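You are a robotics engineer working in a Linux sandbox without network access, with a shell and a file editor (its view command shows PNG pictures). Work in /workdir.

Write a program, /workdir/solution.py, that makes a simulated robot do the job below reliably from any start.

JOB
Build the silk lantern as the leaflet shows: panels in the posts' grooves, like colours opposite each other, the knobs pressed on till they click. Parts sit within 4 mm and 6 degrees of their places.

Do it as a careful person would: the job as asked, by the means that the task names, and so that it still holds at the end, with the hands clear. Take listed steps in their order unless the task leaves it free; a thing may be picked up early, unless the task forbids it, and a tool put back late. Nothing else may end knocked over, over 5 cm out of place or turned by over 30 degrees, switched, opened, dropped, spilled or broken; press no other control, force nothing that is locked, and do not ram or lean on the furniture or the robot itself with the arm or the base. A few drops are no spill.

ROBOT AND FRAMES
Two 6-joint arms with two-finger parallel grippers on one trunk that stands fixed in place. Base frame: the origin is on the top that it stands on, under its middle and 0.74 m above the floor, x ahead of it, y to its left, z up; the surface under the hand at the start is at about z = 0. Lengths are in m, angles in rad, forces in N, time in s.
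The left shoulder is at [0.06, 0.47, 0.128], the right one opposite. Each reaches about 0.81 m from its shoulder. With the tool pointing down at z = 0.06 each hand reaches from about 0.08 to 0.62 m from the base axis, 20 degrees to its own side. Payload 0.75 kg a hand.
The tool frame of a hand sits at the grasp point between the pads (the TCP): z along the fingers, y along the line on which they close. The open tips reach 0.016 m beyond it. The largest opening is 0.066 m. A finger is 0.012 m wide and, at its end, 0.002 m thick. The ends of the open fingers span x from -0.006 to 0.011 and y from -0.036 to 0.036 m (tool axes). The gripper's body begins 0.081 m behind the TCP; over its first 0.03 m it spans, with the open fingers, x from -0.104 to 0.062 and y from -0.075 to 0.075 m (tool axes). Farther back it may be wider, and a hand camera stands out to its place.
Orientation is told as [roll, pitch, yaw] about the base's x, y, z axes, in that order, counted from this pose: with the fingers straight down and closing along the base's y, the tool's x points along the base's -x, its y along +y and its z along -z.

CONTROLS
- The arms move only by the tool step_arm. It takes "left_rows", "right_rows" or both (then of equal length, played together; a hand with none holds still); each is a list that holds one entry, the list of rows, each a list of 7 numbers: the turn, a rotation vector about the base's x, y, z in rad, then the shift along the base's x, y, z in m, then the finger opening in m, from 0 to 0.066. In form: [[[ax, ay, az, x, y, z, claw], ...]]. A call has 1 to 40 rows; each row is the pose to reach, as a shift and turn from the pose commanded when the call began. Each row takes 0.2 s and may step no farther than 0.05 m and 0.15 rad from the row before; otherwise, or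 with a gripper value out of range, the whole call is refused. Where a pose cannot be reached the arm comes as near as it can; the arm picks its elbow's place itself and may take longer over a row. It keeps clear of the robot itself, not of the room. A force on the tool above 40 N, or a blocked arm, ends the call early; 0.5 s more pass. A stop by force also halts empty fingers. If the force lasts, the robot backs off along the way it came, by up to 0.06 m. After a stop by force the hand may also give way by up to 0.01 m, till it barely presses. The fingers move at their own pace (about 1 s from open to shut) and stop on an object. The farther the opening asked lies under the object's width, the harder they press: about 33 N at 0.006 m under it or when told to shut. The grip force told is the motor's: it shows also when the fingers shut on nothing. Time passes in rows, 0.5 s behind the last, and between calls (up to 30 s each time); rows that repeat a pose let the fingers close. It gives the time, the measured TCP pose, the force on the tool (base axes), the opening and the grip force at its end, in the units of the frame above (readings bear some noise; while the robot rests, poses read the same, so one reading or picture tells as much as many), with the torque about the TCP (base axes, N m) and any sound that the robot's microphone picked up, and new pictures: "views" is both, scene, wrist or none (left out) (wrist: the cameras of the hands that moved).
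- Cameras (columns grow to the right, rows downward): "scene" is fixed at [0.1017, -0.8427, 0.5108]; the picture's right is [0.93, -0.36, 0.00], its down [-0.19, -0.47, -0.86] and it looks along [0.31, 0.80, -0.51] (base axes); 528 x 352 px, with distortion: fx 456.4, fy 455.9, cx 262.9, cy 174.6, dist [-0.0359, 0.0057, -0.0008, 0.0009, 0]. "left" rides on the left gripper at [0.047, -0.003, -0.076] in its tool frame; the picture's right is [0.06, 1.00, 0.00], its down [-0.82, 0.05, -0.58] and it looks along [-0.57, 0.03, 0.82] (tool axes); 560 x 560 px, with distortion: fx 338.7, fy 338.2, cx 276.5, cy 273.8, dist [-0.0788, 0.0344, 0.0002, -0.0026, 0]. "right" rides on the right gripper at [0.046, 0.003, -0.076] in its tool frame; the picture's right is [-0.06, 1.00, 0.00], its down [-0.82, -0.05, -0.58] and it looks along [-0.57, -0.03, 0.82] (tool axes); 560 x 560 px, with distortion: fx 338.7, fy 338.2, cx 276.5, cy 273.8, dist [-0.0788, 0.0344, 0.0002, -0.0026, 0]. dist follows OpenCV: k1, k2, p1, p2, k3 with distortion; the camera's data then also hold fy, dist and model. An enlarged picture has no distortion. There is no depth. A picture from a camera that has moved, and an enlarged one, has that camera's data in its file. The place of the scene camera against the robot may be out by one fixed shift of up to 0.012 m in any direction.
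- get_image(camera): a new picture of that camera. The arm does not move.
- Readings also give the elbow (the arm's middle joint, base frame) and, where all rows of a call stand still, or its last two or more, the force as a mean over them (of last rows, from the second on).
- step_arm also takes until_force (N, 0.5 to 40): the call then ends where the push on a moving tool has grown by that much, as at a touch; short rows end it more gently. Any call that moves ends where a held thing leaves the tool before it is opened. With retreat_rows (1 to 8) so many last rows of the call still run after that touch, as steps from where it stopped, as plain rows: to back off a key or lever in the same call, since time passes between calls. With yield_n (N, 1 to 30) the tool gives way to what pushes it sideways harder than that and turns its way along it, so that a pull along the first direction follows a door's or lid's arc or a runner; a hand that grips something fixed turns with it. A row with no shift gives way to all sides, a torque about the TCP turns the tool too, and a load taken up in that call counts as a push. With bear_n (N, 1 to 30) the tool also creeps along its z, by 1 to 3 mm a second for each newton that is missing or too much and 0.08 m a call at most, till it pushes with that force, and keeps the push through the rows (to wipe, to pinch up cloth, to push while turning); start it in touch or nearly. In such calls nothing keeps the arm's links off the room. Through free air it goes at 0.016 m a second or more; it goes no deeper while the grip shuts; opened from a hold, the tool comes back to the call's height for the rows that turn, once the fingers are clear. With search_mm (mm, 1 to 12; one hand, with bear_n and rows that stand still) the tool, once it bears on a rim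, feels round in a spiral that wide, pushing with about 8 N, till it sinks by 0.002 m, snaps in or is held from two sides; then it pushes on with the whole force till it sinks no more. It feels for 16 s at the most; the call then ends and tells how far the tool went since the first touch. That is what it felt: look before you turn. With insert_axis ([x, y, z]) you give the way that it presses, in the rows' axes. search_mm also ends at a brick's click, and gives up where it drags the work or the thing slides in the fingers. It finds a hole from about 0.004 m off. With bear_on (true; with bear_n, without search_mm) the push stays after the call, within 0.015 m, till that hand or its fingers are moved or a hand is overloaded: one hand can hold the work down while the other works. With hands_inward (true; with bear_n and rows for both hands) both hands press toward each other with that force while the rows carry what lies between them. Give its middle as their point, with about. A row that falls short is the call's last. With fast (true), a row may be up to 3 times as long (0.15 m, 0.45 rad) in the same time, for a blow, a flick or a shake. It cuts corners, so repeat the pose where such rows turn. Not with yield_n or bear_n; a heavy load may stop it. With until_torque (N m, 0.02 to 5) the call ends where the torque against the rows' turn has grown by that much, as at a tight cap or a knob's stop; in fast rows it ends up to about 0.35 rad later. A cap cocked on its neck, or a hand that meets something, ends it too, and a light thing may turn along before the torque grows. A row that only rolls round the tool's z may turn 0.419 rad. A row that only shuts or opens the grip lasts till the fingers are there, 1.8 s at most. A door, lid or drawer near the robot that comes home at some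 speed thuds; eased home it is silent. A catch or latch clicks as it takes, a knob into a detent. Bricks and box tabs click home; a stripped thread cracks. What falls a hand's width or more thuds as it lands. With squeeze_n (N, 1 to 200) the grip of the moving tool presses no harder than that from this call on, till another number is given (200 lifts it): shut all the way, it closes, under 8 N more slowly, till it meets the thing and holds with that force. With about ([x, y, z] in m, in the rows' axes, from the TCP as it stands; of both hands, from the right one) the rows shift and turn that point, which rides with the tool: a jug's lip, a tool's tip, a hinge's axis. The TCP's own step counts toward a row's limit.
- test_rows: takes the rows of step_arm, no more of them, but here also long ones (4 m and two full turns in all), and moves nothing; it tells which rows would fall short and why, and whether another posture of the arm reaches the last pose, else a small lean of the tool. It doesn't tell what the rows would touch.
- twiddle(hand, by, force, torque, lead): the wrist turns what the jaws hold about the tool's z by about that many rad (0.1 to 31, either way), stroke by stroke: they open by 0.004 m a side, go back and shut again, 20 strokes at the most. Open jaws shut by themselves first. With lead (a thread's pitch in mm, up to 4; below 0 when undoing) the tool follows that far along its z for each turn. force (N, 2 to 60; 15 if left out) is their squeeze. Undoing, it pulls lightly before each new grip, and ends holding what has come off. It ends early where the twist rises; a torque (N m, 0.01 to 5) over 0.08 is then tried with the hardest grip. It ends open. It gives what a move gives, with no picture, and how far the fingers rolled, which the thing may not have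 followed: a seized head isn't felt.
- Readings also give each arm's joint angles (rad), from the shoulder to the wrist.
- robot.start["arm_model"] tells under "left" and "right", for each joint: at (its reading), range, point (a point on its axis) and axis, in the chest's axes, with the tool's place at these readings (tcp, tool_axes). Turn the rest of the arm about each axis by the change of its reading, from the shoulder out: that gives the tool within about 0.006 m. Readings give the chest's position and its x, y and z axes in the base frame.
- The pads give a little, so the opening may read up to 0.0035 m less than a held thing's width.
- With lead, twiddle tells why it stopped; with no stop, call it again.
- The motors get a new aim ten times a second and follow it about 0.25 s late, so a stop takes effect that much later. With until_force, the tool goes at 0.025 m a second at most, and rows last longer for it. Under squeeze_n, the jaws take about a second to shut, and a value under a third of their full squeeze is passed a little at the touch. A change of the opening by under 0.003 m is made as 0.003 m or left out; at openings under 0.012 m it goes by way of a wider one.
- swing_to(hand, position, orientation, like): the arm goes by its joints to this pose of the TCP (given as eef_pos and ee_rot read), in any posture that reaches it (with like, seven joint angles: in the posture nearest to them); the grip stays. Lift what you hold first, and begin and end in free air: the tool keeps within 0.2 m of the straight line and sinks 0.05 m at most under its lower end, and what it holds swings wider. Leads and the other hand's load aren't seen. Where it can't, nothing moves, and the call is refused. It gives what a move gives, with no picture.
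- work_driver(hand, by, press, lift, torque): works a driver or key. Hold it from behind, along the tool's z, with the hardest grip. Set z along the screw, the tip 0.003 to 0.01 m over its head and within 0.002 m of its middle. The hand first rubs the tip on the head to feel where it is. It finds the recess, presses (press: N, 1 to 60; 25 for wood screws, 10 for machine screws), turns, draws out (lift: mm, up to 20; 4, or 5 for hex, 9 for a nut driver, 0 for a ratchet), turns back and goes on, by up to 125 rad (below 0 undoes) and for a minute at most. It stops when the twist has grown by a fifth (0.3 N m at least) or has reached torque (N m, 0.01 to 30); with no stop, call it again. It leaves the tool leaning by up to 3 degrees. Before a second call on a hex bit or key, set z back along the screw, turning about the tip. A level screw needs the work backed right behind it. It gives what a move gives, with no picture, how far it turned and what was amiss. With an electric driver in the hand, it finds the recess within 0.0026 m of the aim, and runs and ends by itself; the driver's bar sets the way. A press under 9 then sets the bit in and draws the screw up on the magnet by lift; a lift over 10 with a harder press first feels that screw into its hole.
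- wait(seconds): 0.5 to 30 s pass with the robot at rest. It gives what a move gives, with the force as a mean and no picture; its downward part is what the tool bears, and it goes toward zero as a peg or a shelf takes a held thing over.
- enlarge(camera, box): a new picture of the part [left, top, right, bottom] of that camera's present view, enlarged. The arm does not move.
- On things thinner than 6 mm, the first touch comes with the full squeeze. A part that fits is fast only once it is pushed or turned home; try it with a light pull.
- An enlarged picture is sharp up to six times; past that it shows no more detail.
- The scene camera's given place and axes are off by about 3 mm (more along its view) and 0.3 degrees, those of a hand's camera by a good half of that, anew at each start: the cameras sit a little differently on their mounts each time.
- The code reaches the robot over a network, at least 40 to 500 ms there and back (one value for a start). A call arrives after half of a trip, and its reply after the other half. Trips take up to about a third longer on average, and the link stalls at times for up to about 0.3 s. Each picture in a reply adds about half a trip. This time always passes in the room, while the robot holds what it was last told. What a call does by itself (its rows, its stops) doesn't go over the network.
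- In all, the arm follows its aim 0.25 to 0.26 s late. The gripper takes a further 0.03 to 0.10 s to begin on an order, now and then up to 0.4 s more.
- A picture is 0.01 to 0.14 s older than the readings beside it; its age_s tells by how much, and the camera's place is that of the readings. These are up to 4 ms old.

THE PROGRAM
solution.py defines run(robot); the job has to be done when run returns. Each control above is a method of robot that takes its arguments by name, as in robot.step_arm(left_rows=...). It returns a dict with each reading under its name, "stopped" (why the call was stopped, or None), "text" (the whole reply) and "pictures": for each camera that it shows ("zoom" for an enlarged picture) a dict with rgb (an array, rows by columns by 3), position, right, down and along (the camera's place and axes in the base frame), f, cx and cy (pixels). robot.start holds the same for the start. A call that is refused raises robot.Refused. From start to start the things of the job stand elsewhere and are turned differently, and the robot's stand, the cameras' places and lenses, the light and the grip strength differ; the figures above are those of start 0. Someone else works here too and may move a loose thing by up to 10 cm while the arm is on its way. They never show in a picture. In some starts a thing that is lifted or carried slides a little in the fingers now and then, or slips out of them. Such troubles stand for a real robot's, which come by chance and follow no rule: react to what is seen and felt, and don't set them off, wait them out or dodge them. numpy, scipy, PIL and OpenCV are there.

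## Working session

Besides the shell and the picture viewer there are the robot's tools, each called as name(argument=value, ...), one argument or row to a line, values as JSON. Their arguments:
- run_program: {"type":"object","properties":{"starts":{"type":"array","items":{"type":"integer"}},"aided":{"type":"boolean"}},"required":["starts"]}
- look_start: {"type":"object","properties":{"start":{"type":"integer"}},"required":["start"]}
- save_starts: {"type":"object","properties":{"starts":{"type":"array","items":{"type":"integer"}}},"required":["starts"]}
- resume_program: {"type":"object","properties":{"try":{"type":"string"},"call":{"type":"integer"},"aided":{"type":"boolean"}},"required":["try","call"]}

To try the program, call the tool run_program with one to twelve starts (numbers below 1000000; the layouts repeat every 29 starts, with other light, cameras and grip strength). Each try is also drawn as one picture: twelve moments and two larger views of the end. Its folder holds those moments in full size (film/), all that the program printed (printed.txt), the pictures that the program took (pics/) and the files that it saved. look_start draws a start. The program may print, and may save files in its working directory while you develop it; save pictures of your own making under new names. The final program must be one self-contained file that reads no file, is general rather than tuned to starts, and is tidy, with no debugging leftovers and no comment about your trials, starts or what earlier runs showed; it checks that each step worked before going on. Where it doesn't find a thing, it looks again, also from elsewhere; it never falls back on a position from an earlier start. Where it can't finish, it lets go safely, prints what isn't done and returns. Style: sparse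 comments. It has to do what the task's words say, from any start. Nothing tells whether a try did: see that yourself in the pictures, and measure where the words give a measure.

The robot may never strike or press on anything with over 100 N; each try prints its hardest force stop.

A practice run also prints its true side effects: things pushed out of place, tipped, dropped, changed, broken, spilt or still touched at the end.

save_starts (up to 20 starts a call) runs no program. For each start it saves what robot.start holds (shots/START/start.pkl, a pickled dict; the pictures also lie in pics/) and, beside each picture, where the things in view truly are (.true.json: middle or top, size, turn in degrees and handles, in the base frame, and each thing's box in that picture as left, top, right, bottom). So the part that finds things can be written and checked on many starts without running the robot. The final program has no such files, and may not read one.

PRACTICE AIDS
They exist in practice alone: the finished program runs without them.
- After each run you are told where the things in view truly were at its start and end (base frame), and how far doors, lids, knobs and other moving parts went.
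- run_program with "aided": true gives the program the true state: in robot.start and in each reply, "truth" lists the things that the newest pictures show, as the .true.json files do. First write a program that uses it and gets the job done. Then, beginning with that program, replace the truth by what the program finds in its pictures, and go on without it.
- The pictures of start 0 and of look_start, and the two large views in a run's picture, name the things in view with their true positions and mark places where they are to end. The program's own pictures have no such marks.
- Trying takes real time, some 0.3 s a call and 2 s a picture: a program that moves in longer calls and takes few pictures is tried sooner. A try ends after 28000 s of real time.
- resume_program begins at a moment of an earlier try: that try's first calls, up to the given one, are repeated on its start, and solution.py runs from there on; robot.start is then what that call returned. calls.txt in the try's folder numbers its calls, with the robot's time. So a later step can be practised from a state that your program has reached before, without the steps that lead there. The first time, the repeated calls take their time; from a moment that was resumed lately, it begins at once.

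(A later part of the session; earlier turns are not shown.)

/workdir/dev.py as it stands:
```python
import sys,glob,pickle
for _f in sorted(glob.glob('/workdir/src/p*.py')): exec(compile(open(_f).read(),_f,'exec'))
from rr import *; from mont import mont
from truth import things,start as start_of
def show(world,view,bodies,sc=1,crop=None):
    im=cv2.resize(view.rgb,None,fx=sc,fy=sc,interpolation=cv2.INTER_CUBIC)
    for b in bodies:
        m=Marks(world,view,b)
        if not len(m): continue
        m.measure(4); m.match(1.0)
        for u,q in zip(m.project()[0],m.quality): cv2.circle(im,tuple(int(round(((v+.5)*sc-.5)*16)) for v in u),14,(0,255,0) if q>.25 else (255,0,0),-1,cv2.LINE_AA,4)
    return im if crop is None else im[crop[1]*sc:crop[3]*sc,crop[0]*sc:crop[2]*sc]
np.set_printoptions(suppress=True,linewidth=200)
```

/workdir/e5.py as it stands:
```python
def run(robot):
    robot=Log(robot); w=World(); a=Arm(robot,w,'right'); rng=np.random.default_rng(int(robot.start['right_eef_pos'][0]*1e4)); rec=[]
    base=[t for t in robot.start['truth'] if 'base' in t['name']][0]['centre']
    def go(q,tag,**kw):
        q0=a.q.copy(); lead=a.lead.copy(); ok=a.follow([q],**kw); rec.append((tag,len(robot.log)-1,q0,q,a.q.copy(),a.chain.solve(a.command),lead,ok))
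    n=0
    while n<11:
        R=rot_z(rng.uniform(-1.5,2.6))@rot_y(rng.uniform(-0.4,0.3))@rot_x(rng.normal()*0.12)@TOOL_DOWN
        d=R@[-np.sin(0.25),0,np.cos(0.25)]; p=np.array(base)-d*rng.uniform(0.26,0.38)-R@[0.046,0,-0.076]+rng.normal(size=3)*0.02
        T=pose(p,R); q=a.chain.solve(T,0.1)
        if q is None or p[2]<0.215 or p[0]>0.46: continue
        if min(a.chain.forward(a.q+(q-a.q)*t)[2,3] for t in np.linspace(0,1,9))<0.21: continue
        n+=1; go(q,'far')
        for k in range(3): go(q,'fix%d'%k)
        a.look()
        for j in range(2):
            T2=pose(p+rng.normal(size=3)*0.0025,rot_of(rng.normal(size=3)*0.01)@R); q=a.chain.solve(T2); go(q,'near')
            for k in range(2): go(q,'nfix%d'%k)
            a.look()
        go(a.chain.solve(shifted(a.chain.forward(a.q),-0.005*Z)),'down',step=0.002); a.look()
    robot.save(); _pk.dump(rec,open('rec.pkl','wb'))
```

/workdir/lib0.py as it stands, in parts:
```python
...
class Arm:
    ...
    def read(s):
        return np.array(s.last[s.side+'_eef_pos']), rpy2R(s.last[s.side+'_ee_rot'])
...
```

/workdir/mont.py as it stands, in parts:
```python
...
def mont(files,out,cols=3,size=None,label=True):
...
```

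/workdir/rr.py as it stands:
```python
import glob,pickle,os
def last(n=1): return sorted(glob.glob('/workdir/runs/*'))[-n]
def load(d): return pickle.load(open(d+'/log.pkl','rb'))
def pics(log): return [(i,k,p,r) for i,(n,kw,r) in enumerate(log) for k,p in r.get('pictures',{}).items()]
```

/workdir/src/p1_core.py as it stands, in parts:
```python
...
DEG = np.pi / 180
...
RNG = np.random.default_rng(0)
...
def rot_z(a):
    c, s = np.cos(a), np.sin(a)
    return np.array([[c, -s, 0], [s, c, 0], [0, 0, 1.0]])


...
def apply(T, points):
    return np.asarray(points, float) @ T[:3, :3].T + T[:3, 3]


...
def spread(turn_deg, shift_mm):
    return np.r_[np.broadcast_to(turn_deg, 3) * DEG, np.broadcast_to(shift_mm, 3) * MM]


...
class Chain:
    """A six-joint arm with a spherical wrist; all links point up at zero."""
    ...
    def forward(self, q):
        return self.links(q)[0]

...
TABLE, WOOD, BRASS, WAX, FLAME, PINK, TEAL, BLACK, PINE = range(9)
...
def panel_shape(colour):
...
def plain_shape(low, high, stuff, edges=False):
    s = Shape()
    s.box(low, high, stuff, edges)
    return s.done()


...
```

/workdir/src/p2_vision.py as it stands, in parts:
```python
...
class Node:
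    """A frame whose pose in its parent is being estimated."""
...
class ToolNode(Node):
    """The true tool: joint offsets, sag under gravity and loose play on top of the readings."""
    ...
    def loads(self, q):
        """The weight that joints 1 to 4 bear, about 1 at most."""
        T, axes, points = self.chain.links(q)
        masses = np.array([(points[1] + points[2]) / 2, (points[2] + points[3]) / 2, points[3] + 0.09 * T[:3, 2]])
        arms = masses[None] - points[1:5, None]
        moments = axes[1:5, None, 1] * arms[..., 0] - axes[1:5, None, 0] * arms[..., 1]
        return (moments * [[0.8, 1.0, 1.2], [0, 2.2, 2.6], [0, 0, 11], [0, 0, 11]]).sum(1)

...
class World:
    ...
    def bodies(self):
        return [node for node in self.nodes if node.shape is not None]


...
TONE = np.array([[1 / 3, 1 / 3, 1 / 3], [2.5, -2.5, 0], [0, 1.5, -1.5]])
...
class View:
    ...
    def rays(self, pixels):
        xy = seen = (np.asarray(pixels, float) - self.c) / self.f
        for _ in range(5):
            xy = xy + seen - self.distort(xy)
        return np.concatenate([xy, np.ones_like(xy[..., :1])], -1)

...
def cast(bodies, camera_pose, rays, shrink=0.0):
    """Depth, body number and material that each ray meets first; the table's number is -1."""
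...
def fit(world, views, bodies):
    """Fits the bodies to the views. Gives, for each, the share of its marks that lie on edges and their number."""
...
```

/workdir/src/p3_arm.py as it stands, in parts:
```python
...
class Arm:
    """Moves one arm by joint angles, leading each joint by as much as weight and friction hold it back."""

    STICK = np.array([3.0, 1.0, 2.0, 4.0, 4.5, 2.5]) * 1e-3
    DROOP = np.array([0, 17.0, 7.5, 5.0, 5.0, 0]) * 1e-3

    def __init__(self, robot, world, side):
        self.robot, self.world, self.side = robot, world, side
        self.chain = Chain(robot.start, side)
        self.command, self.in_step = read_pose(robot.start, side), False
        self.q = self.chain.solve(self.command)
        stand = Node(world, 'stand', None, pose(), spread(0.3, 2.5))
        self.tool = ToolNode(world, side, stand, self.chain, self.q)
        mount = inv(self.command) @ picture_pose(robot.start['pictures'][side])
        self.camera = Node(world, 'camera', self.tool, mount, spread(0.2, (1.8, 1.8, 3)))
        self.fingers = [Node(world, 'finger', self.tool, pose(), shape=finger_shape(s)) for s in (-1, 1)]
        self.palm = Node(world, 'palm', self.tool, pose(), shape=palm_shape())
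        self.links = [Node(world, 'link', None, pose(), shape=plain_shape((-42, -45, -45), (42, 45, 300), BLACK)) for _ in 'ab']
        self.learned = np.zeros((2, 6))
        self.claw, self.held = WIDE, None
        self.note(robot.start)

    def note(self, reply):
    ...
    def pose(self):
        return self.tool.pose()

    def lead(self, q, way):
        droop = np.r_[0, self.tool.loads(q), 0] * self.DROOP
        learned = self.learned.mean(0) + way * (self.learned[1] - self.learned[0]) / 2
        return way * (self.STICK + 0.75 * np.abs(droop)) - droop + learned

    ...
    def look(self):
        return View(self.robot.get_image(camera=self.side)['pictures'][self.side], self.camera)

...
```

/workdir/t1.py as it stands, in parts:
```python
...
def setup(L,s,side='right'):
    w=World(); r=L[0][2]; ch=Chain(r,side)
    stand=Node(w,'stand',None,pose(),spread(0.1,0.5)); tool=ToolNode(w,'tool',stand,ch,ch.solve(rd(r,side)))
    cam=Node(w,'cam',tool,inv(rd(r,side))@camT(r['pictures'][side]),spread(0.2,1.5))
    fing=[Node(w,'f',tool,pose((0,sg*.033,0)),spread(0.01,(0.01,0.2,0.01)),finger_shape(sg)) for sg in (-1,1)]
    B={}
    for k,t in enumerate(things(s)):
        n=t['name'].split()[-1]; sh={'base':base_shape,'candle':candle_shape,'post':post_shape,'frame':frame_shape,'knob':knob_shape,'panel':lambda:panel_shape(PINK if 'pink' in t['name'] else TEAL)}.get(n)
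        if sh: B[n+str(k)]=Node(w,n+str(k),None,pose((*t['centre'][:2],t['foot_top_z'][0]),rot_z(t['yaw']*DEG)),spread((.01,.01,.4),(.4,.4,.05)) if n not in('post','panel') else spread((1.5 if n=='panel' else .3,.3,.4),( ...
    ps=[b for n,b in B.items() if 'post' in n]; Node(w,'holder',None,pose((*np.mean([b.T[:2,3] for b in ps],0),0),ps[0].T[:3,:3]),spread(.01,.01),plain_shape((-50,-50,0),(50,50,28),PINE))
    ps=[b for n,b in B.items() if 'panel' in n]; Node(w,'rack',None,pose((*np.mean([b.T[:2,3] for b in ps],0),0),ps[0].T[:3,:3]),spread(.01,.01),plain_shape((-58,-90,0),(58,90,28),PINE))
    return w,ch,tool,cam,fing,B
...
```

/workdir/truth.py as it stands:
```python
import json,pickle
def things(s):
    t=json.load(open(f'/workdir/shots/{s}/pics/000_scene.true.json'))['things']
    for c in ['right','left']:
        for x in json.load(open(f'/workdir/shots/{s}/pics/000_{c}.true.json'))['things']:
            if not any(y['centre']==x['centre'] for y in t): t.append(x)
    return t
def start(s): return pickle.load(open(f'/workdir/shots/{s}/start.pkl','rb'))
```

run_program(
  starts=[2,4,5,6,8,10,13,16,18,21],
)

```text
start 2: the program ran to its end; ended at 57 s after 29 calls; force stops 0; side effects: none; picture: runs/009_start2/film.png
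truly, at the start (base frame, m): lantern base middle [0.306, -0.209, 0.015], turned -83.0 degrees; battery candle middle [0.109, -0.249, 0.033], turned -88.0 degrees; grooved post middle [0.439, -0.293, 0.088], turned -92.0 degrees; grooved post middle [0.437, -0.353, 0.088], turned -2.0 degrees; grooved post middle [0.497, -0.356, 0.088], turned -92.0 degrees; grooved post middle [0.499, -0.296, 0.088], turned 178.0 degrees; pink silk panel middle [0.439, 0.058, 0.065], turned -2.0 degrees; teal silk panel middle [0.437, 0.017, 0.065], turned -2.0 degrees; pink silk panel middle [0.434, -0.079, 0.065], turned -2.0 degrees; teal silk panel middle [0.436, -0.029, 0.065], turned -2.0 degrees; lantern frame middle [0.173, 0.078, 0.006], turned -85.0 degrees; brass knob middle [0.207, -0.366, 0.013], turned 147.0 degrees; brass knob middle [0.461, -0.181, 0.013], turned -110.0 degrees; brass knob middle [0.298, -0.361, 0.013], turned 35.0 degrees; brass knob middle [0.167, -0.192, 0.013], turned -144.0 degrees; panel holder middle [0.436, -0.008, 0.014], turned -92.0 degrees
truly, at the end (base frame, m): lantern base middle [0.306, -0.209, 0.015], turned -83.0 degrees; battery candle middle [0.109, -0.249, 0.033], turned -88.0 degrees; grooved post middle [0.439, -0.293, 0.088], turned -92.0 degrees; grooved post middle [0.437, -0.353, 0.088], turned -2.0 degrees; grooved post middle [0.497, -0.356, 0.088], turned -92.0 degrees; grooved post middle [0.499, -0.296, 0.088], turned 178.0 degrees; pink silk panel middle [0.439, 0.058, 0.065], turned -2.0 degrees; teal silk panel middle [0.437, 0.017, 0.065], turned -2.0 degrees; pink silk panel middle [0.434, -0.079, 0.065], turned -2.0 degrees; teal silk panel middle [0.436, -0.029, 0.065], turned -2.0 degrees; lantern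 frame middle [0.173, 0.078, 0.006], turned -85.0 degrees; brass knob middle [0.207, -0.366, 0.013], turned 147.0 degrees; brass knob middle [0.461, -0.181, 0.013], turned -110.0 degrees; brass knob middle [0.298, -0.361, 0.013], turned 35.0 degrees; brass knob middle [0.167, -0.192, 0.013], turned -144.0 degrees; leaf collar middle [0.26, 0.435, 0.011], turned -60.0 degrees

start 4: the program ran to its end; ended at 58 s after 29 calls; force stops 0; side effects: none; picture: runs/009_start4/film.png
truly, at the start (base frame, m): lantern base middle [0.256, -0.16, 0.015], turned 5.0 degrees; battery candle middle [0.427, -0.473, 0.033], turned 119.0 degrees; grooved post middle [0.431, -0.336, 0.088], turned -97.0 degrees; grooved post middle [0.424, -0.395, 0.088], turned -7.0 degrees; grooved post middle [0.483, -0.403, 0.088], turned -97.0 degrees; grooved post middle [0.491, -0.343, 0.088], turned 173.0 degrees; pink silk panel middle [0.482, 0.132, 0.065], turned 4.0 degrees; teal silk panel middle [0.485, 0.091, 0.065], turned 4.0 degrees; pink silk panel middle [0.492, -0.006, 0.065], turned 4.0 degrees; teal silk panel middle [0.488, 0.045, 0.065], turned 4.0 degrees; lantern frame middle [0.33, 0.08, 0.006], turned 4.0 degrees; brass knob middle [0.111, -0.159, 0.013], turned -144.0 degrees; brass knob middle [0.369, -0.098, 0.013], turned 74.0 degrees; brass knob middle [0.417, -0.236, 0.013], turned -32.0 degrees; brass knob middle [0.28, -0.371, 0.013], turned -86.0 degrees; post holder middle [0.457, -0.369, 0.014], turned -97.0 degrees
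truly, at the end (base frame, m): lantern base middle [0.256, -0.16, 0.015], turned 5.0 degrees; battery candle middle [0.427, -0.473, 0.033], turned 119.0 degrees; grooved post middle [0.431, -0.336, 0.088], turned -97.0 degrees; grooved post middle [0.424, -0.395, 0.088], turned -7.0 degrees; grooved post middle [0.483, -0.403, 0.088], turned -97.0 degrees; grooved post middle [0.491, -0.343, 0.088], turned 173.0 degrees; pink silk panel middle [0.482, 0.132, 0.065], turned 4.0 degrees; teal silk panel middle [0.485, 0.091, 0.065], turned 4.0 degrees; pink silk panel middle [0.492, -0.006, 0.065], turned 4.0 degrees; teal silk panel middle [0.488, 0.045, 0.065], turned 4.0 degrees; lantern frame middle [0.33, 0.08, 0.006], turned 4.0 degrees; brass knob middle [0.111, -0.159, 0.013], turned -144.0 degrees; brass knob middle [0.369, -0.098, 0.013], turned 74.0 degrees; brass knob middle [0.417, -0.236, 0.013], turned -32.0 degrees; brass knob middle [0.28, -0.371, 0.013], turned -86.0 degrees; leaf collar middle [0.26, 0.435, 0.011], turned -60.0 degrees

start 5: the program ran to its end; ended at 55 s after 29 calls; force stops 0; side effects: none; picture: runs/009_start5/film.png
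truly, at the start (base frame, m): lantern base middle [0.377, -0.15, 0.015], turned -85.0 degrees; battery candle middle [0.261, -0.44, 0.033], turned -174.0 degrees; grooved post middle [0.414, -0.449, 0.088], turned -73.0 degrees; grooved post middle [0.432, -0.507, 0.088], turned 17.0 degrees; grooved post middle [0.489, -0.489, 0.088], turned -73.0 degrees; grooved post middle [0.471, -0.431, 0.088], turned -163.0 degrees; pink silk panel middle [0.427, 0.169, 0.065], turned 6.0 degrees; teal silk panel middle [0.432, 0.128, 0.065], turned 6.0 degrees; pink silk panel middle [0.442, 0.032, 0.065], turned 6.0 degrees; teal silk panel middle [0.437, 0.082, 0.065], turned 6.0 degrees; lantern frame middle [0.17, 0.042, 0.006], turned -112.0 degrees; brass knob middle [0.492, -0.09, 0.013], turned 130.0 degrees; brass knob middle [0.491, -0.277, 0.013], turned -89.0 degrees; brass knob middle [0.227, -0.2, 0.013], turned 3.0 degrees; brass knob middle [0.264, -0.304, 0.013], turned 112.0 degrees; stepped block middle [0.365, 0.55, 0.027], turned -90.0 degrees
truly, at the end (base frame, m): lantern base middle [0.377, -0.15, 0.015], turned -85.0 degrees; battery candle middle [0.261, -0.44, 0.033], turned -174.0 degrees; grooved post middle [0.414, -0.449, 0.088], turned -73.0 degrees; grooved post middle [0.432, -0.507, 0.088], turned 17.0 degrees; grooved post middle [0.489, -0.489, 0.088], turned -73.0 degrees; grooved post middle [0.471, -0.431, 0.088], turned -163.0 degrees; pink silk panel middle [0.427, 0.169, 0.065], turned 6.0 degrees; teal silk panel middle [0.432, 0.128, 0.065], turned 6.0 degrees; pink silk panel middle [0.442, 0.032, 0.065], turned 6.0 degrees; teal silk panel middle [0.437, 0.082, 0.065], turned 6.0 degrees; lantern frame middle [0.17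, 0.042, 0.006], turned -112.0 degrees; brass knob middle [0.492, -0.09, 0.013], turned 130.0 degrees; brass knob middle [0.491, -0.277, 0.013], turned -89.0 degrees; brass knob middle [0.227, -0.2, 0.013], turned 3.0 degrees; brass knob middle [0.264, -0.304, 0.013], turned 112.0 degrees; leaf collar middle [0.26, 0.435, 0.011], turned -60.0 degrees

start 6: the program ran to its end; ended at 55 s after 29 calls; force stops 0; side effects: none; picture: runs/009_start6/film.png
truly, at the start (base frame, m): lantern base middle [0.273, -0.135, 0.015], turned 92.0 degrees; battery candle middle [0.284, -0.498, 0.033], turned -82.0 degrees; grooved post middle [0.388, -0.396, 0.088], turned -120.0 degrees; grooved post middle [0.357, -0.448, 0.088], turned -30.0 degrees; grooved post middle [0.409, -0.478, 0.088], turned -120.0 degrees; grooved post middle [0.439, -0.426, 0.088], turned 150.0 degrees; pink silk panel middle [0.438, 0.064, 0.065], turned 18.0 degrees; teal silk panel middle [0.451, 0.025, 0.065], turned 18.0 degrees; pink silk panel middle [0.481, -0.067, 0.065], turned 18.0 degrees; teal silk panel middle [0.465, -0.019, 0.065], turned 18.0 degrees; lantern frame middle [0.258, 0.098, 0.006], turned 76.0 degrees; brass knob middle [0.345, -0.248, 0.013], turned -33.0 degrees; brass knob middle [0.297, -0.358, 0.013], turned 83.0 degrees; brass knob middle [0.552, -0.462, 0.013], turned -126.0 degrees; brass knob middle [0.459, -0.338, 0.013], turned 101.0 degrees; poppy stem middle [0.5, 0.357, 0.075], turned -90.0 degrees
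truly, at the end (base frame, m): lantern base middle [0.273, -0.135, 0.015], turned 92.0 degrees; battery candle middle [0.284, -0.498, 0.033], turned -82.0 degrees; grooved post middle [0.388, -0.396, 0.088], turned -120.0 degrees; grooved post middle [0.357, -0.448, 0.088], turned -30.0 degrees; grooved post middle [0.409, -0.478, 0.088], turned -120.0 degrees; grooved post middle [0.439, -0.426, 0.088], turned 150.0 degrees; pink silk panel middle [0.438, 0.064, 0.065], turned 18.0 degrees; teal silk panel middle [0.451, 0.025, 0.065], turned 18.0 degrees; pink silk panel middle [0.481, -0.067, 0.065], turned 18.0 degrees; teal silk panel middle [0.465, -0.019, 0.065], turned 18.0 degrees; lantern frame middle [0.258, 0.098, 0.006], turned 76.0 degrees; brass knob middle [0.345, -0.248, 0.013], turned -33.0 degrees; brass knob middle [0.297, -0.358, 0.013], turned 83.0 degrees; brass knob middle [0.552, -0.462, 0.013], turned -126.0 degrees; brass knob middle [0.459, -0.338, 0.013], turned 101.0 degrees; leaf collar middle [0.26, 0.435, 0.011], turned -60.0 degrees

start 8: the program ran to its end; ended at 62 s after 29 calls; force stops 0; side effects: none; picture: runs/009_start8/film.png
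truly, at the start (base frame, m): lantern base middle [0.23, -0.304, 0.015], turned -111.0 degrees; battery candle middle [0.355, -0.447, 0.033], turned 81.0 degrees; grooved post middle [0.436, -0.405, 0.088], turned -74.0 degrees; grooved post middle [0.452, -0.463, 0.088], turned 16.0 degrees; grooved post middle [0.51, -0.447, 0.088], turned -74.0 degrees; grooved post middle [0.494, -0.389, 0.088], turned -164.0 degrees; pink silk panel middle [0.434, 0.019, 0.065], turned -9.0 degrees; teal silk panel middle [0.427, -0.021, 0.065], turned -9.0 degrees; pink silk panel middle [0.412, -0.117, 0.065], turned -9.0 degrees; teal silk panel middle [0.42, -0.067, 0.065], turned -9.0 degrees; lantern frame middle [0.172, -0.032, 0.006], turned 136.0 degrees; brass knob middle [0.289, -0.475, 0.013], turned -85.0 degrees; brass knob middle [0.415, -0.326, 0.013], turned -168.0 degrees; brass knob middle [0.313, -0.55, 0.013], turned -47.0 degrees; brass knob middle [0.502, -0.224, 0.013], turned 85.0 degrees; stepped block middle [0.365, 0.55, 0.027], turned -90.0 degrees
truly, at the end (base frame, m): lantern base middle [0.23, -0.304, 0.015], turned -111.0 degrees; battery candle middle [0.355, -0.447, 0.033], turned 81.0 degrees; grooved post middle [0.436, -0.405, 0.088], turned -74.0 degrees; grooved post middle [0.452, -0.463, 0.088], turned 16.0 degrees; grooved post middle [0.51, -0.447, 0.088], turned -74.0 degrees; grooved post middle [0.494, -0.389, 0.088], turned -164.0 degrees; pink silk panel middle [0.434, 0.019, 0.065], turned -9.0 degrees; teal silk panel middle [0.427, -0.021, 0.065], turned -9.0 degrees; pink silk panel middle [0.412, -0.117, 0.065], turned -9.0 degrees; teal silk panel middle [0.42, -0.067, 0.065], turned -9.0 degrees; lantern frame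 middle [0.172, -0.032, 0.006], turned 136.0 degrees; brass knob middle [0.289, -0.475, 0.013], turned -85.0 degrees; brass knob middle [0.415, -0.326, 0.013], turned -168.0 degrees; brass knob middle [0.313, -0.55, 0.013], turned -47.0 degrees; brass knob middle [0.502, -0.224, 0.013], turned 85.0 degrees; leaf collar middle [0.26, 0.435, 0.011], turned -60.0 degrees

start 10: the program ran to its end; ended at 65 s after 29 calls; force stops 0; side effects: none; picture: runs/009_start10/film.png
truly, at the start (base frame, m): lantern base middle [0.294, -0.209, 0.015], turned -178.0 degrees; battery candle middle [0.396, -0.491, 0.033], turned -126.0 degrees; grooved post middle [0.342, -0.358, 0.088], turned -78.0 degrees; grooved post middle [0.355, -0.416, 0.088], turned 12.0 degrees; grooved post middle [0.413, -0.404, 0.088], turned -78.0 degrees; grooved post middle [0.401, -0.345, 0.088], turned -168.0 degrees; pink silk panel middle [0.391, 0.126, 0.065], turned -8.0 degrees; teal silk panel middle [0.385, 0.085, 0.065], turned -8.0 degrees; pink silk panel middle [0.372, -0.01, 0.065], turned -8.0 degrees; teal silk panel middle [0.379, 0.04, 0.065], turned -8.0 degrees; lantern frame middle [0.193, 0.011, 0.006], turned -131.0 degrees; brass knob middle [0.419, -0.133, 0.013], turned -137.0 degrees; brass knob middle [0.499, -0.204, 0.013], turned 158.0 degrees; brass knob middle [0.224, -0.511, 0.013], turned -10.0 degrees; brass knob middle [0.237, -0.393, 0.013], turned -3.0 degrees; panel holder middle [0.382, 0.06, 0.014], turned -98.0 degrees
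truly, at the end (base frame, m): lantern base middle [0.294, -0.209, 0.015], turned -178.0 degrees; battery candle middle [0.396, -0.491, 0.033], turned -126.0 degrees; grooved post middle [0.342, -0.358, 0.088], turned -78.0 degrees; grooved post middle [0.355, -0.416, 0.088], turned 12.0 degrees; grooved post middle [0.413, -0.404, 0.088], turned -78.0 degrees; grooved post middle [0.401, -0.345, 0.088], turned -168.0 degrees; pink silk panel middle [0.391, 0.126, 0.065], turned -8.0 degrees; teal silk panel middle [0.385, 0.085, 0.065], turned -8.0 degrees; pink silk panel middle [0.372, -0.01, 0.065], turned -8.0 degrees; teal silk panel middle [0.379, 0.04, 0.065], turned -8.0 degrees; lantern frame middle [0.193, 0.011, 0.006], turned -131.0 degrees; brass knob middle [0.419, -0.133, 0.013], turned -137.0 degrees; brass knob middle [0.499, -0.204, 0.013], turned 158.0 degrees; brass knob middle [0.224, -0.511, 0.013], turned -10.0 degrees; brass knob middle [0.237, -0.393, 0.013], turned -3.0 degrees; leaf collar middle [0.26, 0.435, 0.011], turned -60.0 degrees

start 13: the program ran to its end; ended at 52 s after 29 calls; force stops 0; side effects: none; picture: runs/009_start13/film.png
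truly, at the start (base frame, m): lantern base middle [0.324, -0.206, 0.015], turned 31.0 degrees; battery candle middle [0.494, -0.165, 0.033], turned 66.0 degrees; grooved post middle [0.449, -0.402, 0.088], turned -96.0 degrees; grooved post middle [0.442, -0.461, 0.088], turned -6.0 degrees; grooved post middle [0.502, -0.468, 0.088], turned -96.0 degrees; grooved post middle [0.508, -0.408, 0.088], turned 174.0 degrees; pink silk panel middle [0.475, 0.119, 0.065], turned 1.0 degrees; teal silk panel middle [0.476, 0.078, 0.065], turned 1.0 degrees; pink silk panel middle [0.478, -0.019, 0.065], turned 1.0 degrees; teal silk panel middle [0.477, 0.032, 0.065], turned 1.0 degrees; lantern frame middle [0.224, 0.054, 0.006], turned -53.0 degrees; brass knob middle [0.38, -0.498, 0.013], turned -152.0 degrees; brass knob middle [0.233, -0.358, 0.013], turned 70.0 degrees; brass knob middle [0.162, -0.317, 0.013], turned -47.0 degrees; stepped block middle [0.365, 0.55, 0.027], turned -90.0 degrees; poppy stem middle [0.5, 0.357, 0.075], turned -90.0 degrees
truly, at the end (base frame, m): lantern base middle [0.324, -0.206, 0.015], turned 31.0 degrees; battery candle middle [0.494, -0.165, 0.033], turned 66.0 degrees; grooved post middle [0.449, -0.402, 0.088], turned -96.0 degrees; grooved post middle [0.442, -0.461, 0.088], turned -6.0 degrees; grooved post middle [0.502, -0.468, 0.088], turned -96.0 degrees; grooved post middle [0.508, -0.408, 0.088], turned 174.0 degrees; pink silk panel middle [0.475, 0.119, 0.065], turned 1.0 degrees; teal silk panel middle [0.476, 0.078, 0.065], turned 1.0 degrees; pink silk panel middle [0.478, -0.019, 0.065], turned 1.0 degrees; teal silk panel middle [0.477, 0.032, 0.065], turned 1.0 degrees; lantern frame middle [0.224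, 0.054, 0.006], turned -53.0 degrees; brass knob middle [0.38, -0.498, 0.013], turned -152.0 degrees; brass knob middle [0.479, -0.526, 0.013], turned 91.0 degrees; brass knob middle [0.233, -0.358, 0.013], turned 70.0 degrees; brass knob middle [0.162, -0.317, 0.013], turned -47.0 degrees; leaf collar middle [0.26, 0.435, 0.011], turned -60.0 degrees

start 16: the program ran to its end; ended at 67 s after 29 calls; force stops 0; side effects: none; picture: runs/009_start16/film.png
truly, at the start (base frame, m): lantern base middle [0.183, -0.209, 0.015], turned -78.0 degrees; battery candle middle [0.4, -0.289, 0.033], turned 144.0 degrees; grooved post middle [0.405, -0.412, 0.088], turned -85.0 degrees; grooved post middle [0.41, -0.471, 0.088], turned 5.0 degrees; grooved post middle [0.47, -0.466, 0.088], turned -85.0 degrees; grooved post middle [0.464, -0.406, 0.088], turned -175.0 degrees; pink silk panel middle [0.431, 0.139, 0.065], turned -13.0 degrees; teal silk panel middle [0.422, 0.099, 0.065], turned -13.0 degrees; pink silk panel middle [0.4, 0.005, 0.065], turned -13.0 degrees; teal silk panel middle [0.411, 0.054, 0.065], turned -13.0 degrees; lantern frame middle [0.25, 0.066, 0.006], turned -179.0 degrees; brass knob middle [0.522, -0.421, 0.013], turned -12.0 degrees; brass knob middle [0.507, -0.273, 0.013], turned -153.0 degrees; brass knob middle [0.344, -0.114, 0.013], turned 158.0 degrees; brass knob middle [0.307, -0.47, 0.013], turned 106.0 degrees; panel holder middle [0.416, 0.075, 0.014], turned -103.0 degrees
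truly, at the end (base frame, m): lantern base middle [0.183, -0.209, 0.015], turned -78.0 degrees; battery candle middle [0.4, -0.289, 0.033], turned 144.0 degrees; grooved post middle [0.405, -0.412, 0.088], turned -85.0 degrees; grooved post middle [0.41, -0.471, 0.088], turned 5.0 degrees; grooved post middle [0.47, -0.466, 0.088], turned -85.0 degrees; grooved post middle [0.464, -0.406, 0.088], turned -175.0 degrees; pink silk panel middle [0.431, 0.139, 0.065], turned -13.0 degrees; teal silk panel middle [0.422, 0.099, 0.065], turned -13.0 degrees; pink silk panel middle [0.4, 0.005, 0.065], turned -13.0 degrees; teal silk panel middle [0.411, 0.054, 0.065], turned -13.0 degrees; lantern frame middle [0.25, 0.066, 0.006], turned -179.0 degrees; brass knob middle [0.522, -0.421, 0.013], turned -12.0 degrees; brass knob middle [0.344, -0.114, 0.013], turned 158.0 degrees; brass knob middle [0.307, -0.47, 0.013], turned 106.0 degrees; leaf collar middle [0.26, 0.435, 0.011], turned -60.0 degrees; stepped block middle [0.365, 0.55, 0.027], turned -90.0 degrees

start 18: the program ran to its end; ended at 59 s after 29 calls; force stops 0; side effects: none; picture: runs/009_start18/film.png
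truly, at the start (base frame, m): lantern base middle [0.144, -0.18, 0.015], turned 11.0 degrees; battery candle middle [0.35, -0.1, 0.033], turned -28.0 degrees; grooved post middle [0.364, -0.321, 0.088], turned -106.0 degrees; grooved post middle [0.348, -0.379, 0.088], turned -16.0 degrees; grooved post middle [0.405, -0.395, 0.088], turned -106.0 degrees; grooved post middle [0.422, -0.337, 0.088], turned 164.0 degrees; pink silk panel middle [0.466, 0.146, 0.065], turned -6.0 degrees; teal silk panel middle [0.462, 0.105, 0.065], turned -6.0 degrees; pink silk panel middle [0.452, 0.009, 0.065], turned -6.0 degrees; teal silk panel middle [0.457, 0.059, 0.065], turned -6.0 degrees; lantern frame middle [0.274, 0.077, 0.006], turned 56.0 degrees; brass knob middle [0.42, -0.239, 0.013], turned -85.0 degrees; brass knob middle [0.408, -0.058, 0.013], turned 92.0 degrees; brass knob middle [0.409, -0.184, 0.013], turned 9.0 degrees; brass knob middle [0.293, -0.402, 0.013], turned 177.0 degrees; panel holder middle [0.459, 0.08, 0.014], turned -96.0 degrees
truly, at the end (base frame, m): lantern base middle [0.144, -0.18, 0.015], turned 11.0 degrees; battery candle middle [0.35, -0.1, 0.033], turned -28.0 degrees; grooved post middle [0.364, -0.321, 0.088], turned -106.0 degrees; grooved post middle [0.348, -0.379, 0.088], turned -16.0 degrees; grooved post middle [0.405, -0.395, 0.088], turned -106.0 degrees; grooved post middle [0.422, -0.337, 0.088], turned 164.0 degrees; pink silk panel middle [0.466, 0.146, 0.065], turned -6.0 degrees; teal silk panel middle [0.462, 0.105, 0.065], turned -6.0 degrees; pink silk panel middle [0.452, 0.009, 0.065], turned -6.0 degrees; teal silk panel middle [0.457, 0.059, 0.065], turned -6.0 degrees; lantern frame middle [0.274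, 0.077, 0.006], turned 56.0 degrees; brass knob middle [0.42, -0.239, 0.013], turned -85.0 degrees; brass knob middle [0.408, -0.058, 0.013], turned 92.0 degrees; brass knob middle [0.409, -0.184, 0.013], turned 9.0 degrees; brass knob middle [0.293, -0.402, 0.013], turned 177.0 degrees; leaf collar middle [0.26, 0.435, 0.011], turned -60.0 degrees

start 21: the program ran to its end; ended at 57 s after 29 calls; force stops 0; side effects: none; picture: runs/009_start21/film.png
truly, at the start (base frame, m): lantern base middle [0.211, -0.227, 0.015], turned 90.0 degrees; battery candle middle [0.518, -0.509, 0.033], turned 90.0 degrees; grooved post middle [0.413, -0.372, 0.088], turned -90.0 degrees; grooved post middle [0.413, -0.432, 0.088], turned 0.0 degrees; grooved post middle [0.473, -0.432, 0.088], turned -90.0 degrees; grooved post middle [0.473, -0.372, 0.088], turned 180.0 degrees; pink silk panel middle [0.486, 0.138, 0.065], turned -24.0 degrees; teal silk panel middle [0.469, 0.1, 0.065], turned -24.0 degrees; pink silk panel middle [0.429, 0.012, 0.065], turned -24.0 degrees; teal silk panel middle [0.45, 0.058, 0.065], turned -24.0 degrees; lantern frame middle [0.145, -0.031, 0.006], turned -161.0 degrees; brass knob middle [0.324, -0.268, 0.013], turned 154.0 degrees; brass knob middle [0.444, -0.222, 0.013], turned 136.0 degrees; brass knob middle [0.499, -0.205, 0.013], turned 103.0 degrees; brass knob middle [0.241, -0.358, 0.013], turned 96.0 degrees; poppy stem middle [0.5, 0.357, 0.075], turned -90.0 degrees
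truly, at the end (base frame, m): lantern base middle [0.211, -0.227, 0.015], turned 90.0 degrees; battery candle middle [0.518, -0.509, 0.033], turned 90.0 degrees; grooved post middle [0.413, -0.372, 0.088], turned -90.0 degrees; grooved post middle [0.413, -0.432, 0.088], turned 0.0 degrees; grooved post middle [0.473, -0.432, 0.088], turned -90.0 degrees; grooved post middle [0.473, -0.372, 0.088], turned 180.0 degrees; pink silk panel middle [0.486, 0.138, 0.065], turned -24.0 degrees; teal silk panel middle [0.469, 0.1, 0.065], turned -24.0 degrees; pink silk panel middle [0.429, 0.012, 0.065], turned -24.0 degrees; teal silk panel middle [0.45, 0.058, 0.065], turned -24.0 degrees; lantern frame middle [0.145, -0.031, 0.006], turned -161.0 degrees; brass knob middle [0.324, -0.268, 0.013], turned 154.0 degrees; brass knob middle [0.444, -0.222, 0.013], turned 136.0 degrees; brass knob middle [0.499, -0.205, 0.013], turned 103.0 degrees; brass knob middle [0.241, -0.358, 0.013], turned 96.0 degrees; leaf collar middle [0.26, 0.435, 0.011], turned -60.0 degrees
```

```bash
cd /workdir && cat > a1.py <<'E'
exec(open('dev.py').read())
L=load('runs/009_start13'); mont([p['rgb'] for i,k,p,r in pics(L) if i],'v/a.png',4,330)
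A=[]
for d in sorted(glob.glob('runs/009*')):
    rec=pickle.load(open(d+'/rec.pkl','rb')); st=start_of(int(d.split('start')[1]))
    for side,q0,qt,qr,qc,ok in rec:
        ch=Chain(st,side); t=ToolNode(World(),'t',None,ch,q0)
        A.append(np.r_[qc-qr,np.sign(qt-q0),0,t.loads(qr),0,qt-qr,np.abs(qt-q0),ok,side=='left',(ch.forward(qr)-ch.forward(qt))[:3,3]])
A=np.array(A); print(len(A),A[:,30].mean(),'pos err',(A[:,32:35].std(0)*1e3).round(1),'q err',(A[:,18:24].std(0)*1e3).round(1))
for j in range(6):
    B=A[A[:,24+j]>0.1]; s,l=B[:,6+j],B[:,12+j]; F=np.c_[np.ones(len(B)),l,s,s*np.abs(l)]; c=np.linalg.lstsq(F,B[:,j]*1e3,rcond=None)[0]; print(j,'const,load,sign,sign*load',c.round(1),'res',(B[:,j]*1e3-F@c).std().round(1),'load',l.mean().round(2),l.std().round(2))
E
python a1.py
```

```text
140 1.0 pos err [1.1 0.7 1.2] q err [2.6 4.  6.6 3.  5.  3.5]
0 const,load,sign,sign*load [-0.1  0.   2.8  0. ] res 2.4 load 0.0 0.0
1 const,load,sign,sign*load [  3.5 -24.5   6.9   6.5] res 2.7 load 0.6 0.25
2 const,load,sign,sign*load [-21.7  13.2  33.1 -24.5] res 4.4 load 1.05 0.04
3 const,load,sign,sign*load [-0.4 -8.6  3.9 -0.7] res 2.1 load -0.11 0.25
4 const,load,sign,sign*load [ 1.2 -8.9  2.7  2.6] res 4.6 load 0.18 0.17
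5 const,load,sign,sign*load [-0.1  0.   2.9  0. ] res 3.2 load 0.0 0.0
```

View /workdir/v/a.png

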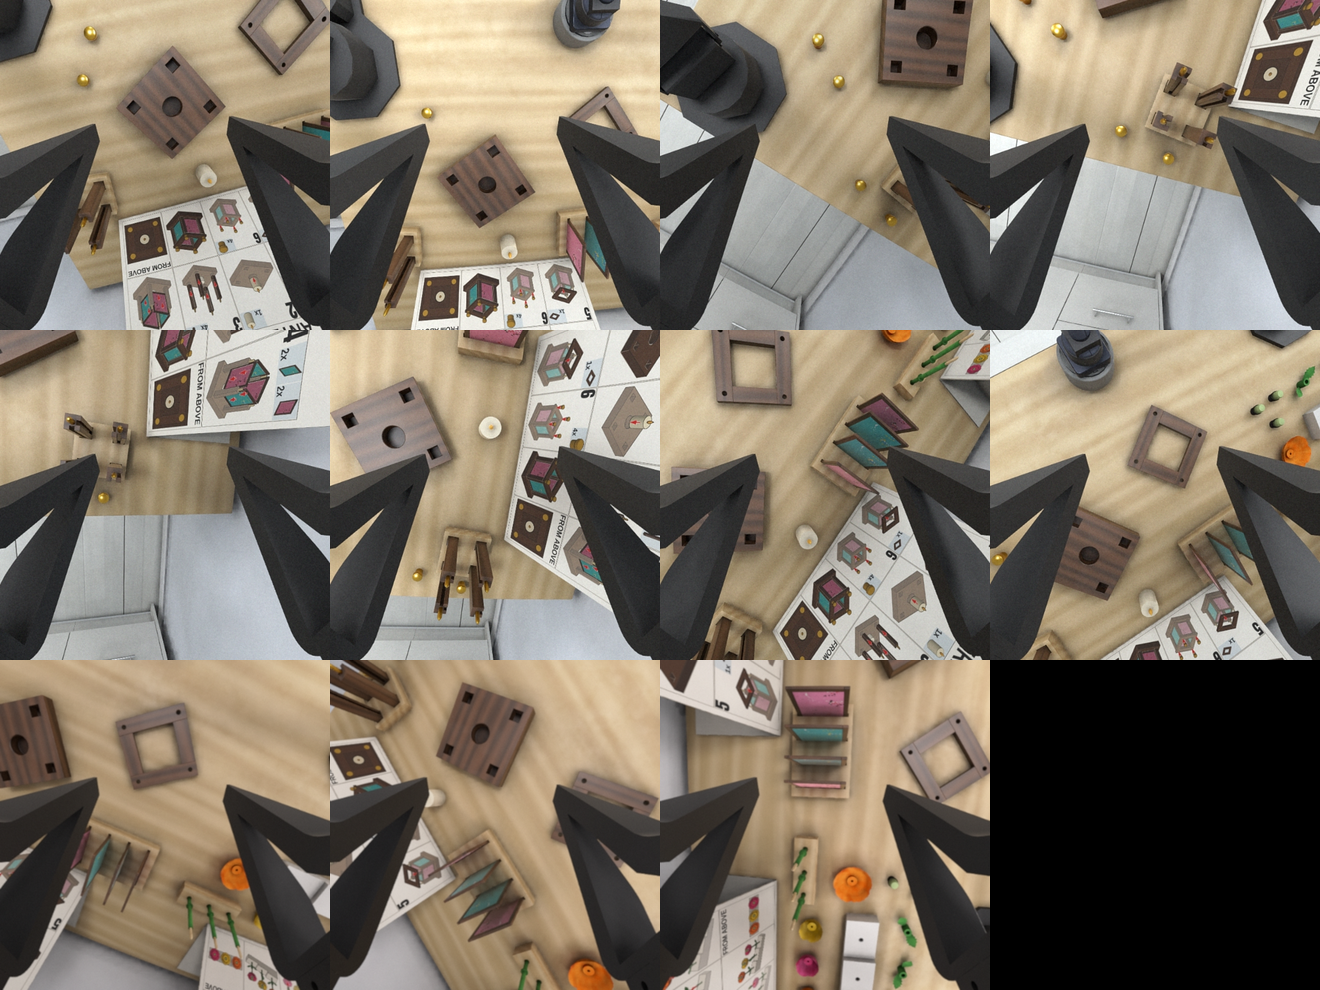

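```bash
cd /workdir && python - <<'E'
s=open('src/p3_arm.py').read()
s=s.replace("STICK = np.array([3.0, 1.0, 2.0, 4.0, 4.5, 2.5]) * 1e-3","STICK = np.array([2.8, 6.9, 4.8, 3.6, 3.5, 2.8]) * 1e-3")
s=s.replace("DROOP = np.array([0, 17.0, 7.5, 5.0, 5.0, 0]) * 1e-3","DROOP = np.array([0, 20.0, 7.5, 8.5, 7.0, 0]) * 1e-3")
s=s.replace("0.75 * np.abs(droop)","0.32 * np.abs(droop)")
open('src/p3_arm.py','w').write(s)
E
cat > t2.py <<'E'
exec(open('dev.py').read())
import time
def truth_world(w,s):
    B={}
    for k,t in enumerate(things(s)):
        n=t['name'].split()[-1]; sh={'base':base_shape,'candle':candle_shape,'post':post_shape,'frame':frame_shape,'knob':knob_shape,'panel':lambda:panel_shape(PINK if 'pink' in t['name'] else TEAL)}.get(n)
        if sh: B[n+str(k)]=Node(w,n+str(k),None,pose((*t['centre'][:2],t['foot_top_z'][0]),rot_z(t['yaw']*DEG)),spread((.01,.01,.4),(.4,.4,.05)) if n not in('post','panel') else spread((1.5 if n=='panel' else .3,.3,.4),(2 if n=='panel' else .4,2 if n=='panel' else .4,.1)),sh())
    ps=[b for n,b in B.items() if 'post' in n]; Node(w,'holder',None,pose((*np.mean([b.T[:2,3] for b in ps],0),0),ps[0].T[:3,:3]),shape=plain_shape((-50,-50,0),(50,50,28),PINE))
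    ps=[b for n,b in B.items() if 'panel' in n]; Node(w,'rack',None,pose((*np.mean([b.T[:2,3] for b in ps],0),0),ps[0].T[:3,:3]),shape=plain_shape((-58,-90,0),(58,90,28),PINE))
    return B
def replay(L,arms):
    for n,kw,r in L[1:]:
        if 'right_eef_pos' in r:
            for a in arms.values(): a.note(r)
        if n=='get_image': yield arms[kw['camera']],View(r['pictures'][kw['camera']],arms[kw['camera']].camera)
E
cat > a2.py <<'E'
exec(open('t2.py').read())
for s in map(int,sys.argv[1:]):
    L=load(f'runs/009_start{s}')
    class R: start=L[0][2]
    w=World(); arms={k:Arm(R,w,k) for k in('right','left')}; B=truth_world(w,s); out=[]
    for k,(a,v) in enumerate(replay(L,arms)):
        f=fit(w,[v],list(B.values())+(a.fingers if k in(0,8) else []))
        g=np.stack(np.meshgrid(np.arange(0,560,2),np.arange(0,560,2)),-1).reshape(-1,2); rays=v.rays(g); C=a.camera.pose()
        d,who,stuff=cast(w.bodies(),C,rays); P=apply(C,rays*d[:,None]); stuff=stuff.copy()
        stuff[(who<0)&~((P[:,0]>.15)&(P[:,0]<.5)&(P[:,1]>-.55)&(P[:,1]<.2))]=20
        out.append((v.rgb[::2,::2],stuff.reshape(280,280),C,a.side))
    print(s,[round(f[b][0],1) for b in f],(arms['right'].tool.T[:6]/DEG).round(1),(arms['left'].tool.T[:6]/DEG).round(1))
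    pickle.dump(out,open(f'v/lab{s}.pkl','wb'))
E
(OMP_NUM_THREADS=1 python a2.py 2 4 5 6 8 & OMP_NUM_THREADS=1 python a2.py 10 13 16 18 21; wait)
cat > a3.py <<'E'
exec(open('dev.py').read())
import collections
S=collections.defaultdict(list); tabs=[]
for f in sorted(glob.glob('v/lab*.pkl')):
    for rgb,st,C,side in pickle.load(open(f,'rb')):
        t=np.log(rgb.astype(np.float32)+10)@TONE.T; m=np.median(t[st==0],0); tabs.append(m)
        for k in range(9):
            e=cv2.erode((st==k).astype(np.uint8),np.ones((2,2) if k in(2,4) else (3,3)))>0; x=(t[e]-m); S[k].append(x[RNG.permutation(len(x))[:300]])
print('table',np.percentile(tabs,[0,10,50,90,100],0).round(2))
names='TABLE WOOD BRASS WAX FLAME PINK TEAL BLACK PINE'.split(); cols=[(200,180,100),(120,60,20),(255,200,0),(0,0,255),(255,80,0),(255,0,200),(0,170,170),(0,0,0),(0,200,0)]
im=np.full((600,1200,3),255,np.uint8)
for k in (7,5,6,1,0,2,3):
    x=np.concatenate(S[k]); print('%6s'%names[k],len(x),np.percentile(x,[5,25,50,75,95],0).T.round(2).tolist()); x=x[RNG.permutation(len(x))[:5000]]
    for o,(i,j) in enumerate(((1,2),(0,2))):
        u=np.int32(np.c_[(350 if o==0 else 1050)+x[:,i]*(130 if o==0 else 200),400-x[:,j]*150]); u=u[(u>=0).all(1)&(u[:,0]<1200)&(u[:,1]<600)]; im[u[:,1],u[:,0]]=cols[k]
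cv2.imwrite('v/a.png',im[...,::-1])
E
python a3.py
```

```text
2 [0.9, 0.0, 0.0, 0.0, 0.0, 0.0, 0.8, 0.7, 0.8, 0.9, 0.7, 0.0, 1.0, 0.0, 1.0] [ 0.  -0.5  0.9  0.  -1.  -1.7] [-1.1 -0.3 -0.1 -0.3 -4.2 -1. ]
4 [0.9, 0.0, 0.0, 0.0, 0.0, 0.0, 0.9, 1.0, 1.0, 0.9, 0.7, 1.0, 1.0, 0.0, 0.0] [ 0.4  0.2 -0.1 -0.4 -2.2 -0.8] [-0.2 -0.5  0.  -0.1 -1.  -4. ]
5 [0.8, 0.0, 0.0, 0.0, 0.0, 0.0, 1.0, 0.7, 1.0, 0.9, 1.0, 1.0, 0.0, 0.0, 0.0] [ 1.6  0.5  0.3 -3.4 -3.2 -2.3] [-0.4 -0.9  0.2  1.4 -0.4  2. ]
6 [0.9, 0.0, 0.0, 0.0, 0.0, 0.0, 0.9, 0.9, 0.9, 1.0, 0.9, 0.0, 0.0, 0.0, 0.0] [ 0.7  0.1  0.2 -2.3 -0.1 -2. ] [-0.3 -0.7  0.4  1.6  1.7 -3.3]
8 [0.0, 0.0, 0.0, 0.0, 0.0, 0.0, 0.0, 0.0, 0.0, 0.0, 0.0, 0.0, 0.0, 0.0, 0.0] [ 0.6  0.1 -3.4  0.2 -3.3  1.8] [-1.4 -0.3 -0.4 -1.1 -1.4 -0.1]
10 [0.9, 0.0, 0.0, 0.0, 0.0, 0.0, 0.8, 0.8, 0.9, 0.5, 0.8, 0.9, 0.0, 0.0, 0.0] [-1.5  0.2  0.3  4.3  2.4  2.5] [ 0.7 -1.2  0.5 -1.7  0.3  1. ]
13 [1.0, 0.0, 0.0, 0.0, 0.0, 0.0, 0.8, 0.9, 0.8, 0.9, 0.6, 0.0, 0.0, 0.0] [-0.5  0.   0.1  2.2 -0.8 -2.4] [-2.   0.2  0.   5.5 -0.9 -0.6]
16 [0.0, 0.0, 0.0, 0.0, 0.0, 0.0, 0.7, 0.8, 1.0, 0.9, 0.8, 0.0, 0.0, 1.0, 0.0] [ 0.1 -0.3  0.3  0.1 -0.8  1.7] [-0.5 -1.4 -0.2  2.4  2.3  4.1]
18 [1.0, 0.8, 0.0, 0.0, 0.0, 0.0, 0.7, 0.8, 0.9, 0.9, 0.7, 0.0, 1.0, 1.0, 0.0] [-2.1 -2.2  1.4  4.2  0.6 -2.9] [ 1.  -0.9 -0.  -3.2  0.4  0.4]
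21 [0.0, 0.0, 0.0, 0.0, 0.0, 0.0, 0.0, 0.0, 0.0, 0.0, 0.0, 0.0, 0.0, 0.0, 0.0] [-0.6 -0.5  0.3  2.2 -1.2  1.8] [-1.4  1.  -0.5  2.8 -1.  -1.2]
table [[nan nan nan]
 [nan nan nan]
 [nan nan nan]
 [nan nan nan]
 [nan nan nan]]
 BLACK 33000 [[nan, nan, nan, nan, nan], [nan, nan, nan, nan, nan], [nan, nan, nan, nan, nan]]
  PINK 13424 [[-0.8, -0.59, -0.36, -0.19, -0.06], [0.35, 0.6, 0.76, 0.85, 0.99], [-0.6, -0.54, -0.48, -0.41, -0.25]]
  TEAL 12258 [[-0.77, -0.65, -0.55, -0.45, -0.34], [-1.98, -1.5, -1.22, -0.95, -0.59], [-0.38, -0.33, -0.28, -0.23, -0.16]]
  WOOD 31200 [[-1.53, -0.86, -0.52, -0.3, -0.14], [-0.09, 0.03, 0.14, 0.26, 0.45], [-0.27, -0.21, -0.15, 0.01, 0.17]]
 TABLE 31200 [[-0.28, -0.08, 0.01, 0.07, 0.16], [-0.06, -0.02, -0.0, 0.02, 0.05], [-0.05, -0.02, 0.0, 0.03, 0.07]]
 BRASS 17550 [[-1.11, -0.74, -0.52, -0.28, 0.21], [-0.25, 0.17, 0.29, 0.47, 0.65], [0.05, 0.6, 0.97, 1.14, 1.43]]
   WAX 9611 [[-0.28, 0.04, 0.18, 0.26, 0.33], [-0.33, -0.22, -0.19, -0.13, -0.03], [-0.23, -0.19, -0.17, -0.12, -0.03]]
numpy/_core/fromnumeric.py:3860: RuntimeWarning: Mean of empty slice.
  return _methods._mean(a, axis=axis, dtype=dtype,
numpy/_core/_methods.py:136: RuntimeWarning: invalid value encountered in divide
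  ret = um.true_divide(
/workdir/a3.py:15: RuntimeWarning: invalid value encountered in cast
  u=np.int32(np.c_[(350 if o==0 else 1050)+x[:,i]*(130 if o==0 else 200),400-x[:,j]*150]); u=u[(u>=0).all(1)&(u[:,0]<1200)&(u[:,1]<600)]; im[u[:,1],u[:,0]]=cols[k]
```

View /workdir/v/a.png

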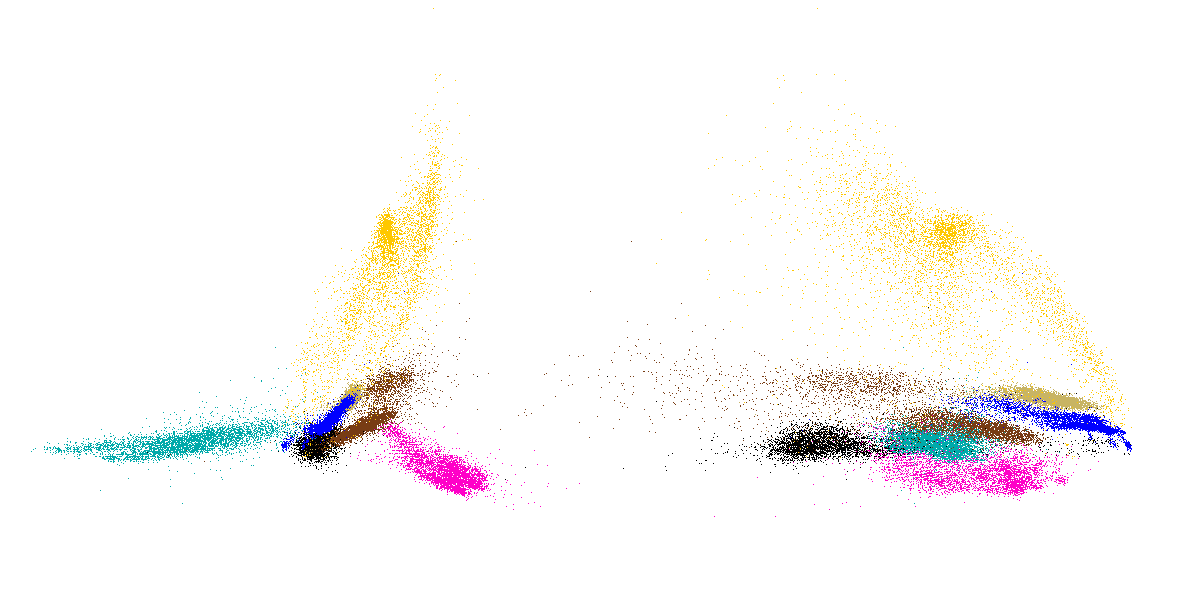

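```bash
cd /workdir && cat > a1.py <<'E'
exec(open('dev.py').read())
for s in (8,21):
    for rgb,st,C,side in pickle.load(open(f'v/lab{s}.pkl','rb'))[6:]: print(s,side,C[:3,3].round(2),C[:3,2].round(2),(st==0).sum(),np.bincount(st.ravel())[:9])
L=load('runs/009_start8'); mont([p['rgb'] for i,k,p,r in pics(L) if i][7:],'v/a.png',4,300)
E
python a1.py
```

```text
8 right [ 0.34 -0.09  0.42] [ 0.3   0.02 -0.95] 20217 [20217  5053   146     0     0   503   392 18595  3286]
8 right [ 0.21 -0.06  0.43] [ 0.2   0.08 -0.98] 16796 [16796  3711   149     0     0   346   262 18614  2786]
8 left [0.22 0.11 0.44] [ 0.23 -0.06 -0.97] 0 [    0     0     0     0     0     0     0 78400]
8 left [ 0.25 -0.01  0.43] [ 0.28 -0.15 -0.95] 0 [    0     0     0     0     0     0     0 78400]
8 left [0.43 0.14 0.45] [ 0.04  0.04 -1.  ] 0 [    0     0     0     0     0     0     0 78400]
21 right [ 0.34 -0.08  0.42] [ 0.27  0.02 -0.96] 20134 [20134  6547   134     0     0   802  1222 18690  2018]
21 right [ 0.21 -0.06  0.43] [ 0.16  0.06 -0.99] 17303 [17303  4342   218     0     0   394   284 18692  1685]
21 left [0.23 0.11 0.43] [ 0.24  0.02 -0.97] 0 [    0     0     0     0     0     0     0 78400]
21 left [ 0.26 -0.02  0.41] [ 0.3  -0.09 -0.95] 0 [    0     0     0     0     0     0     0 78400]
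21 left [0.45 0.13 0.43] [ 0.02  0.11 -0.99] 0 [    0     0     0     0     0     0     0 78400]
```

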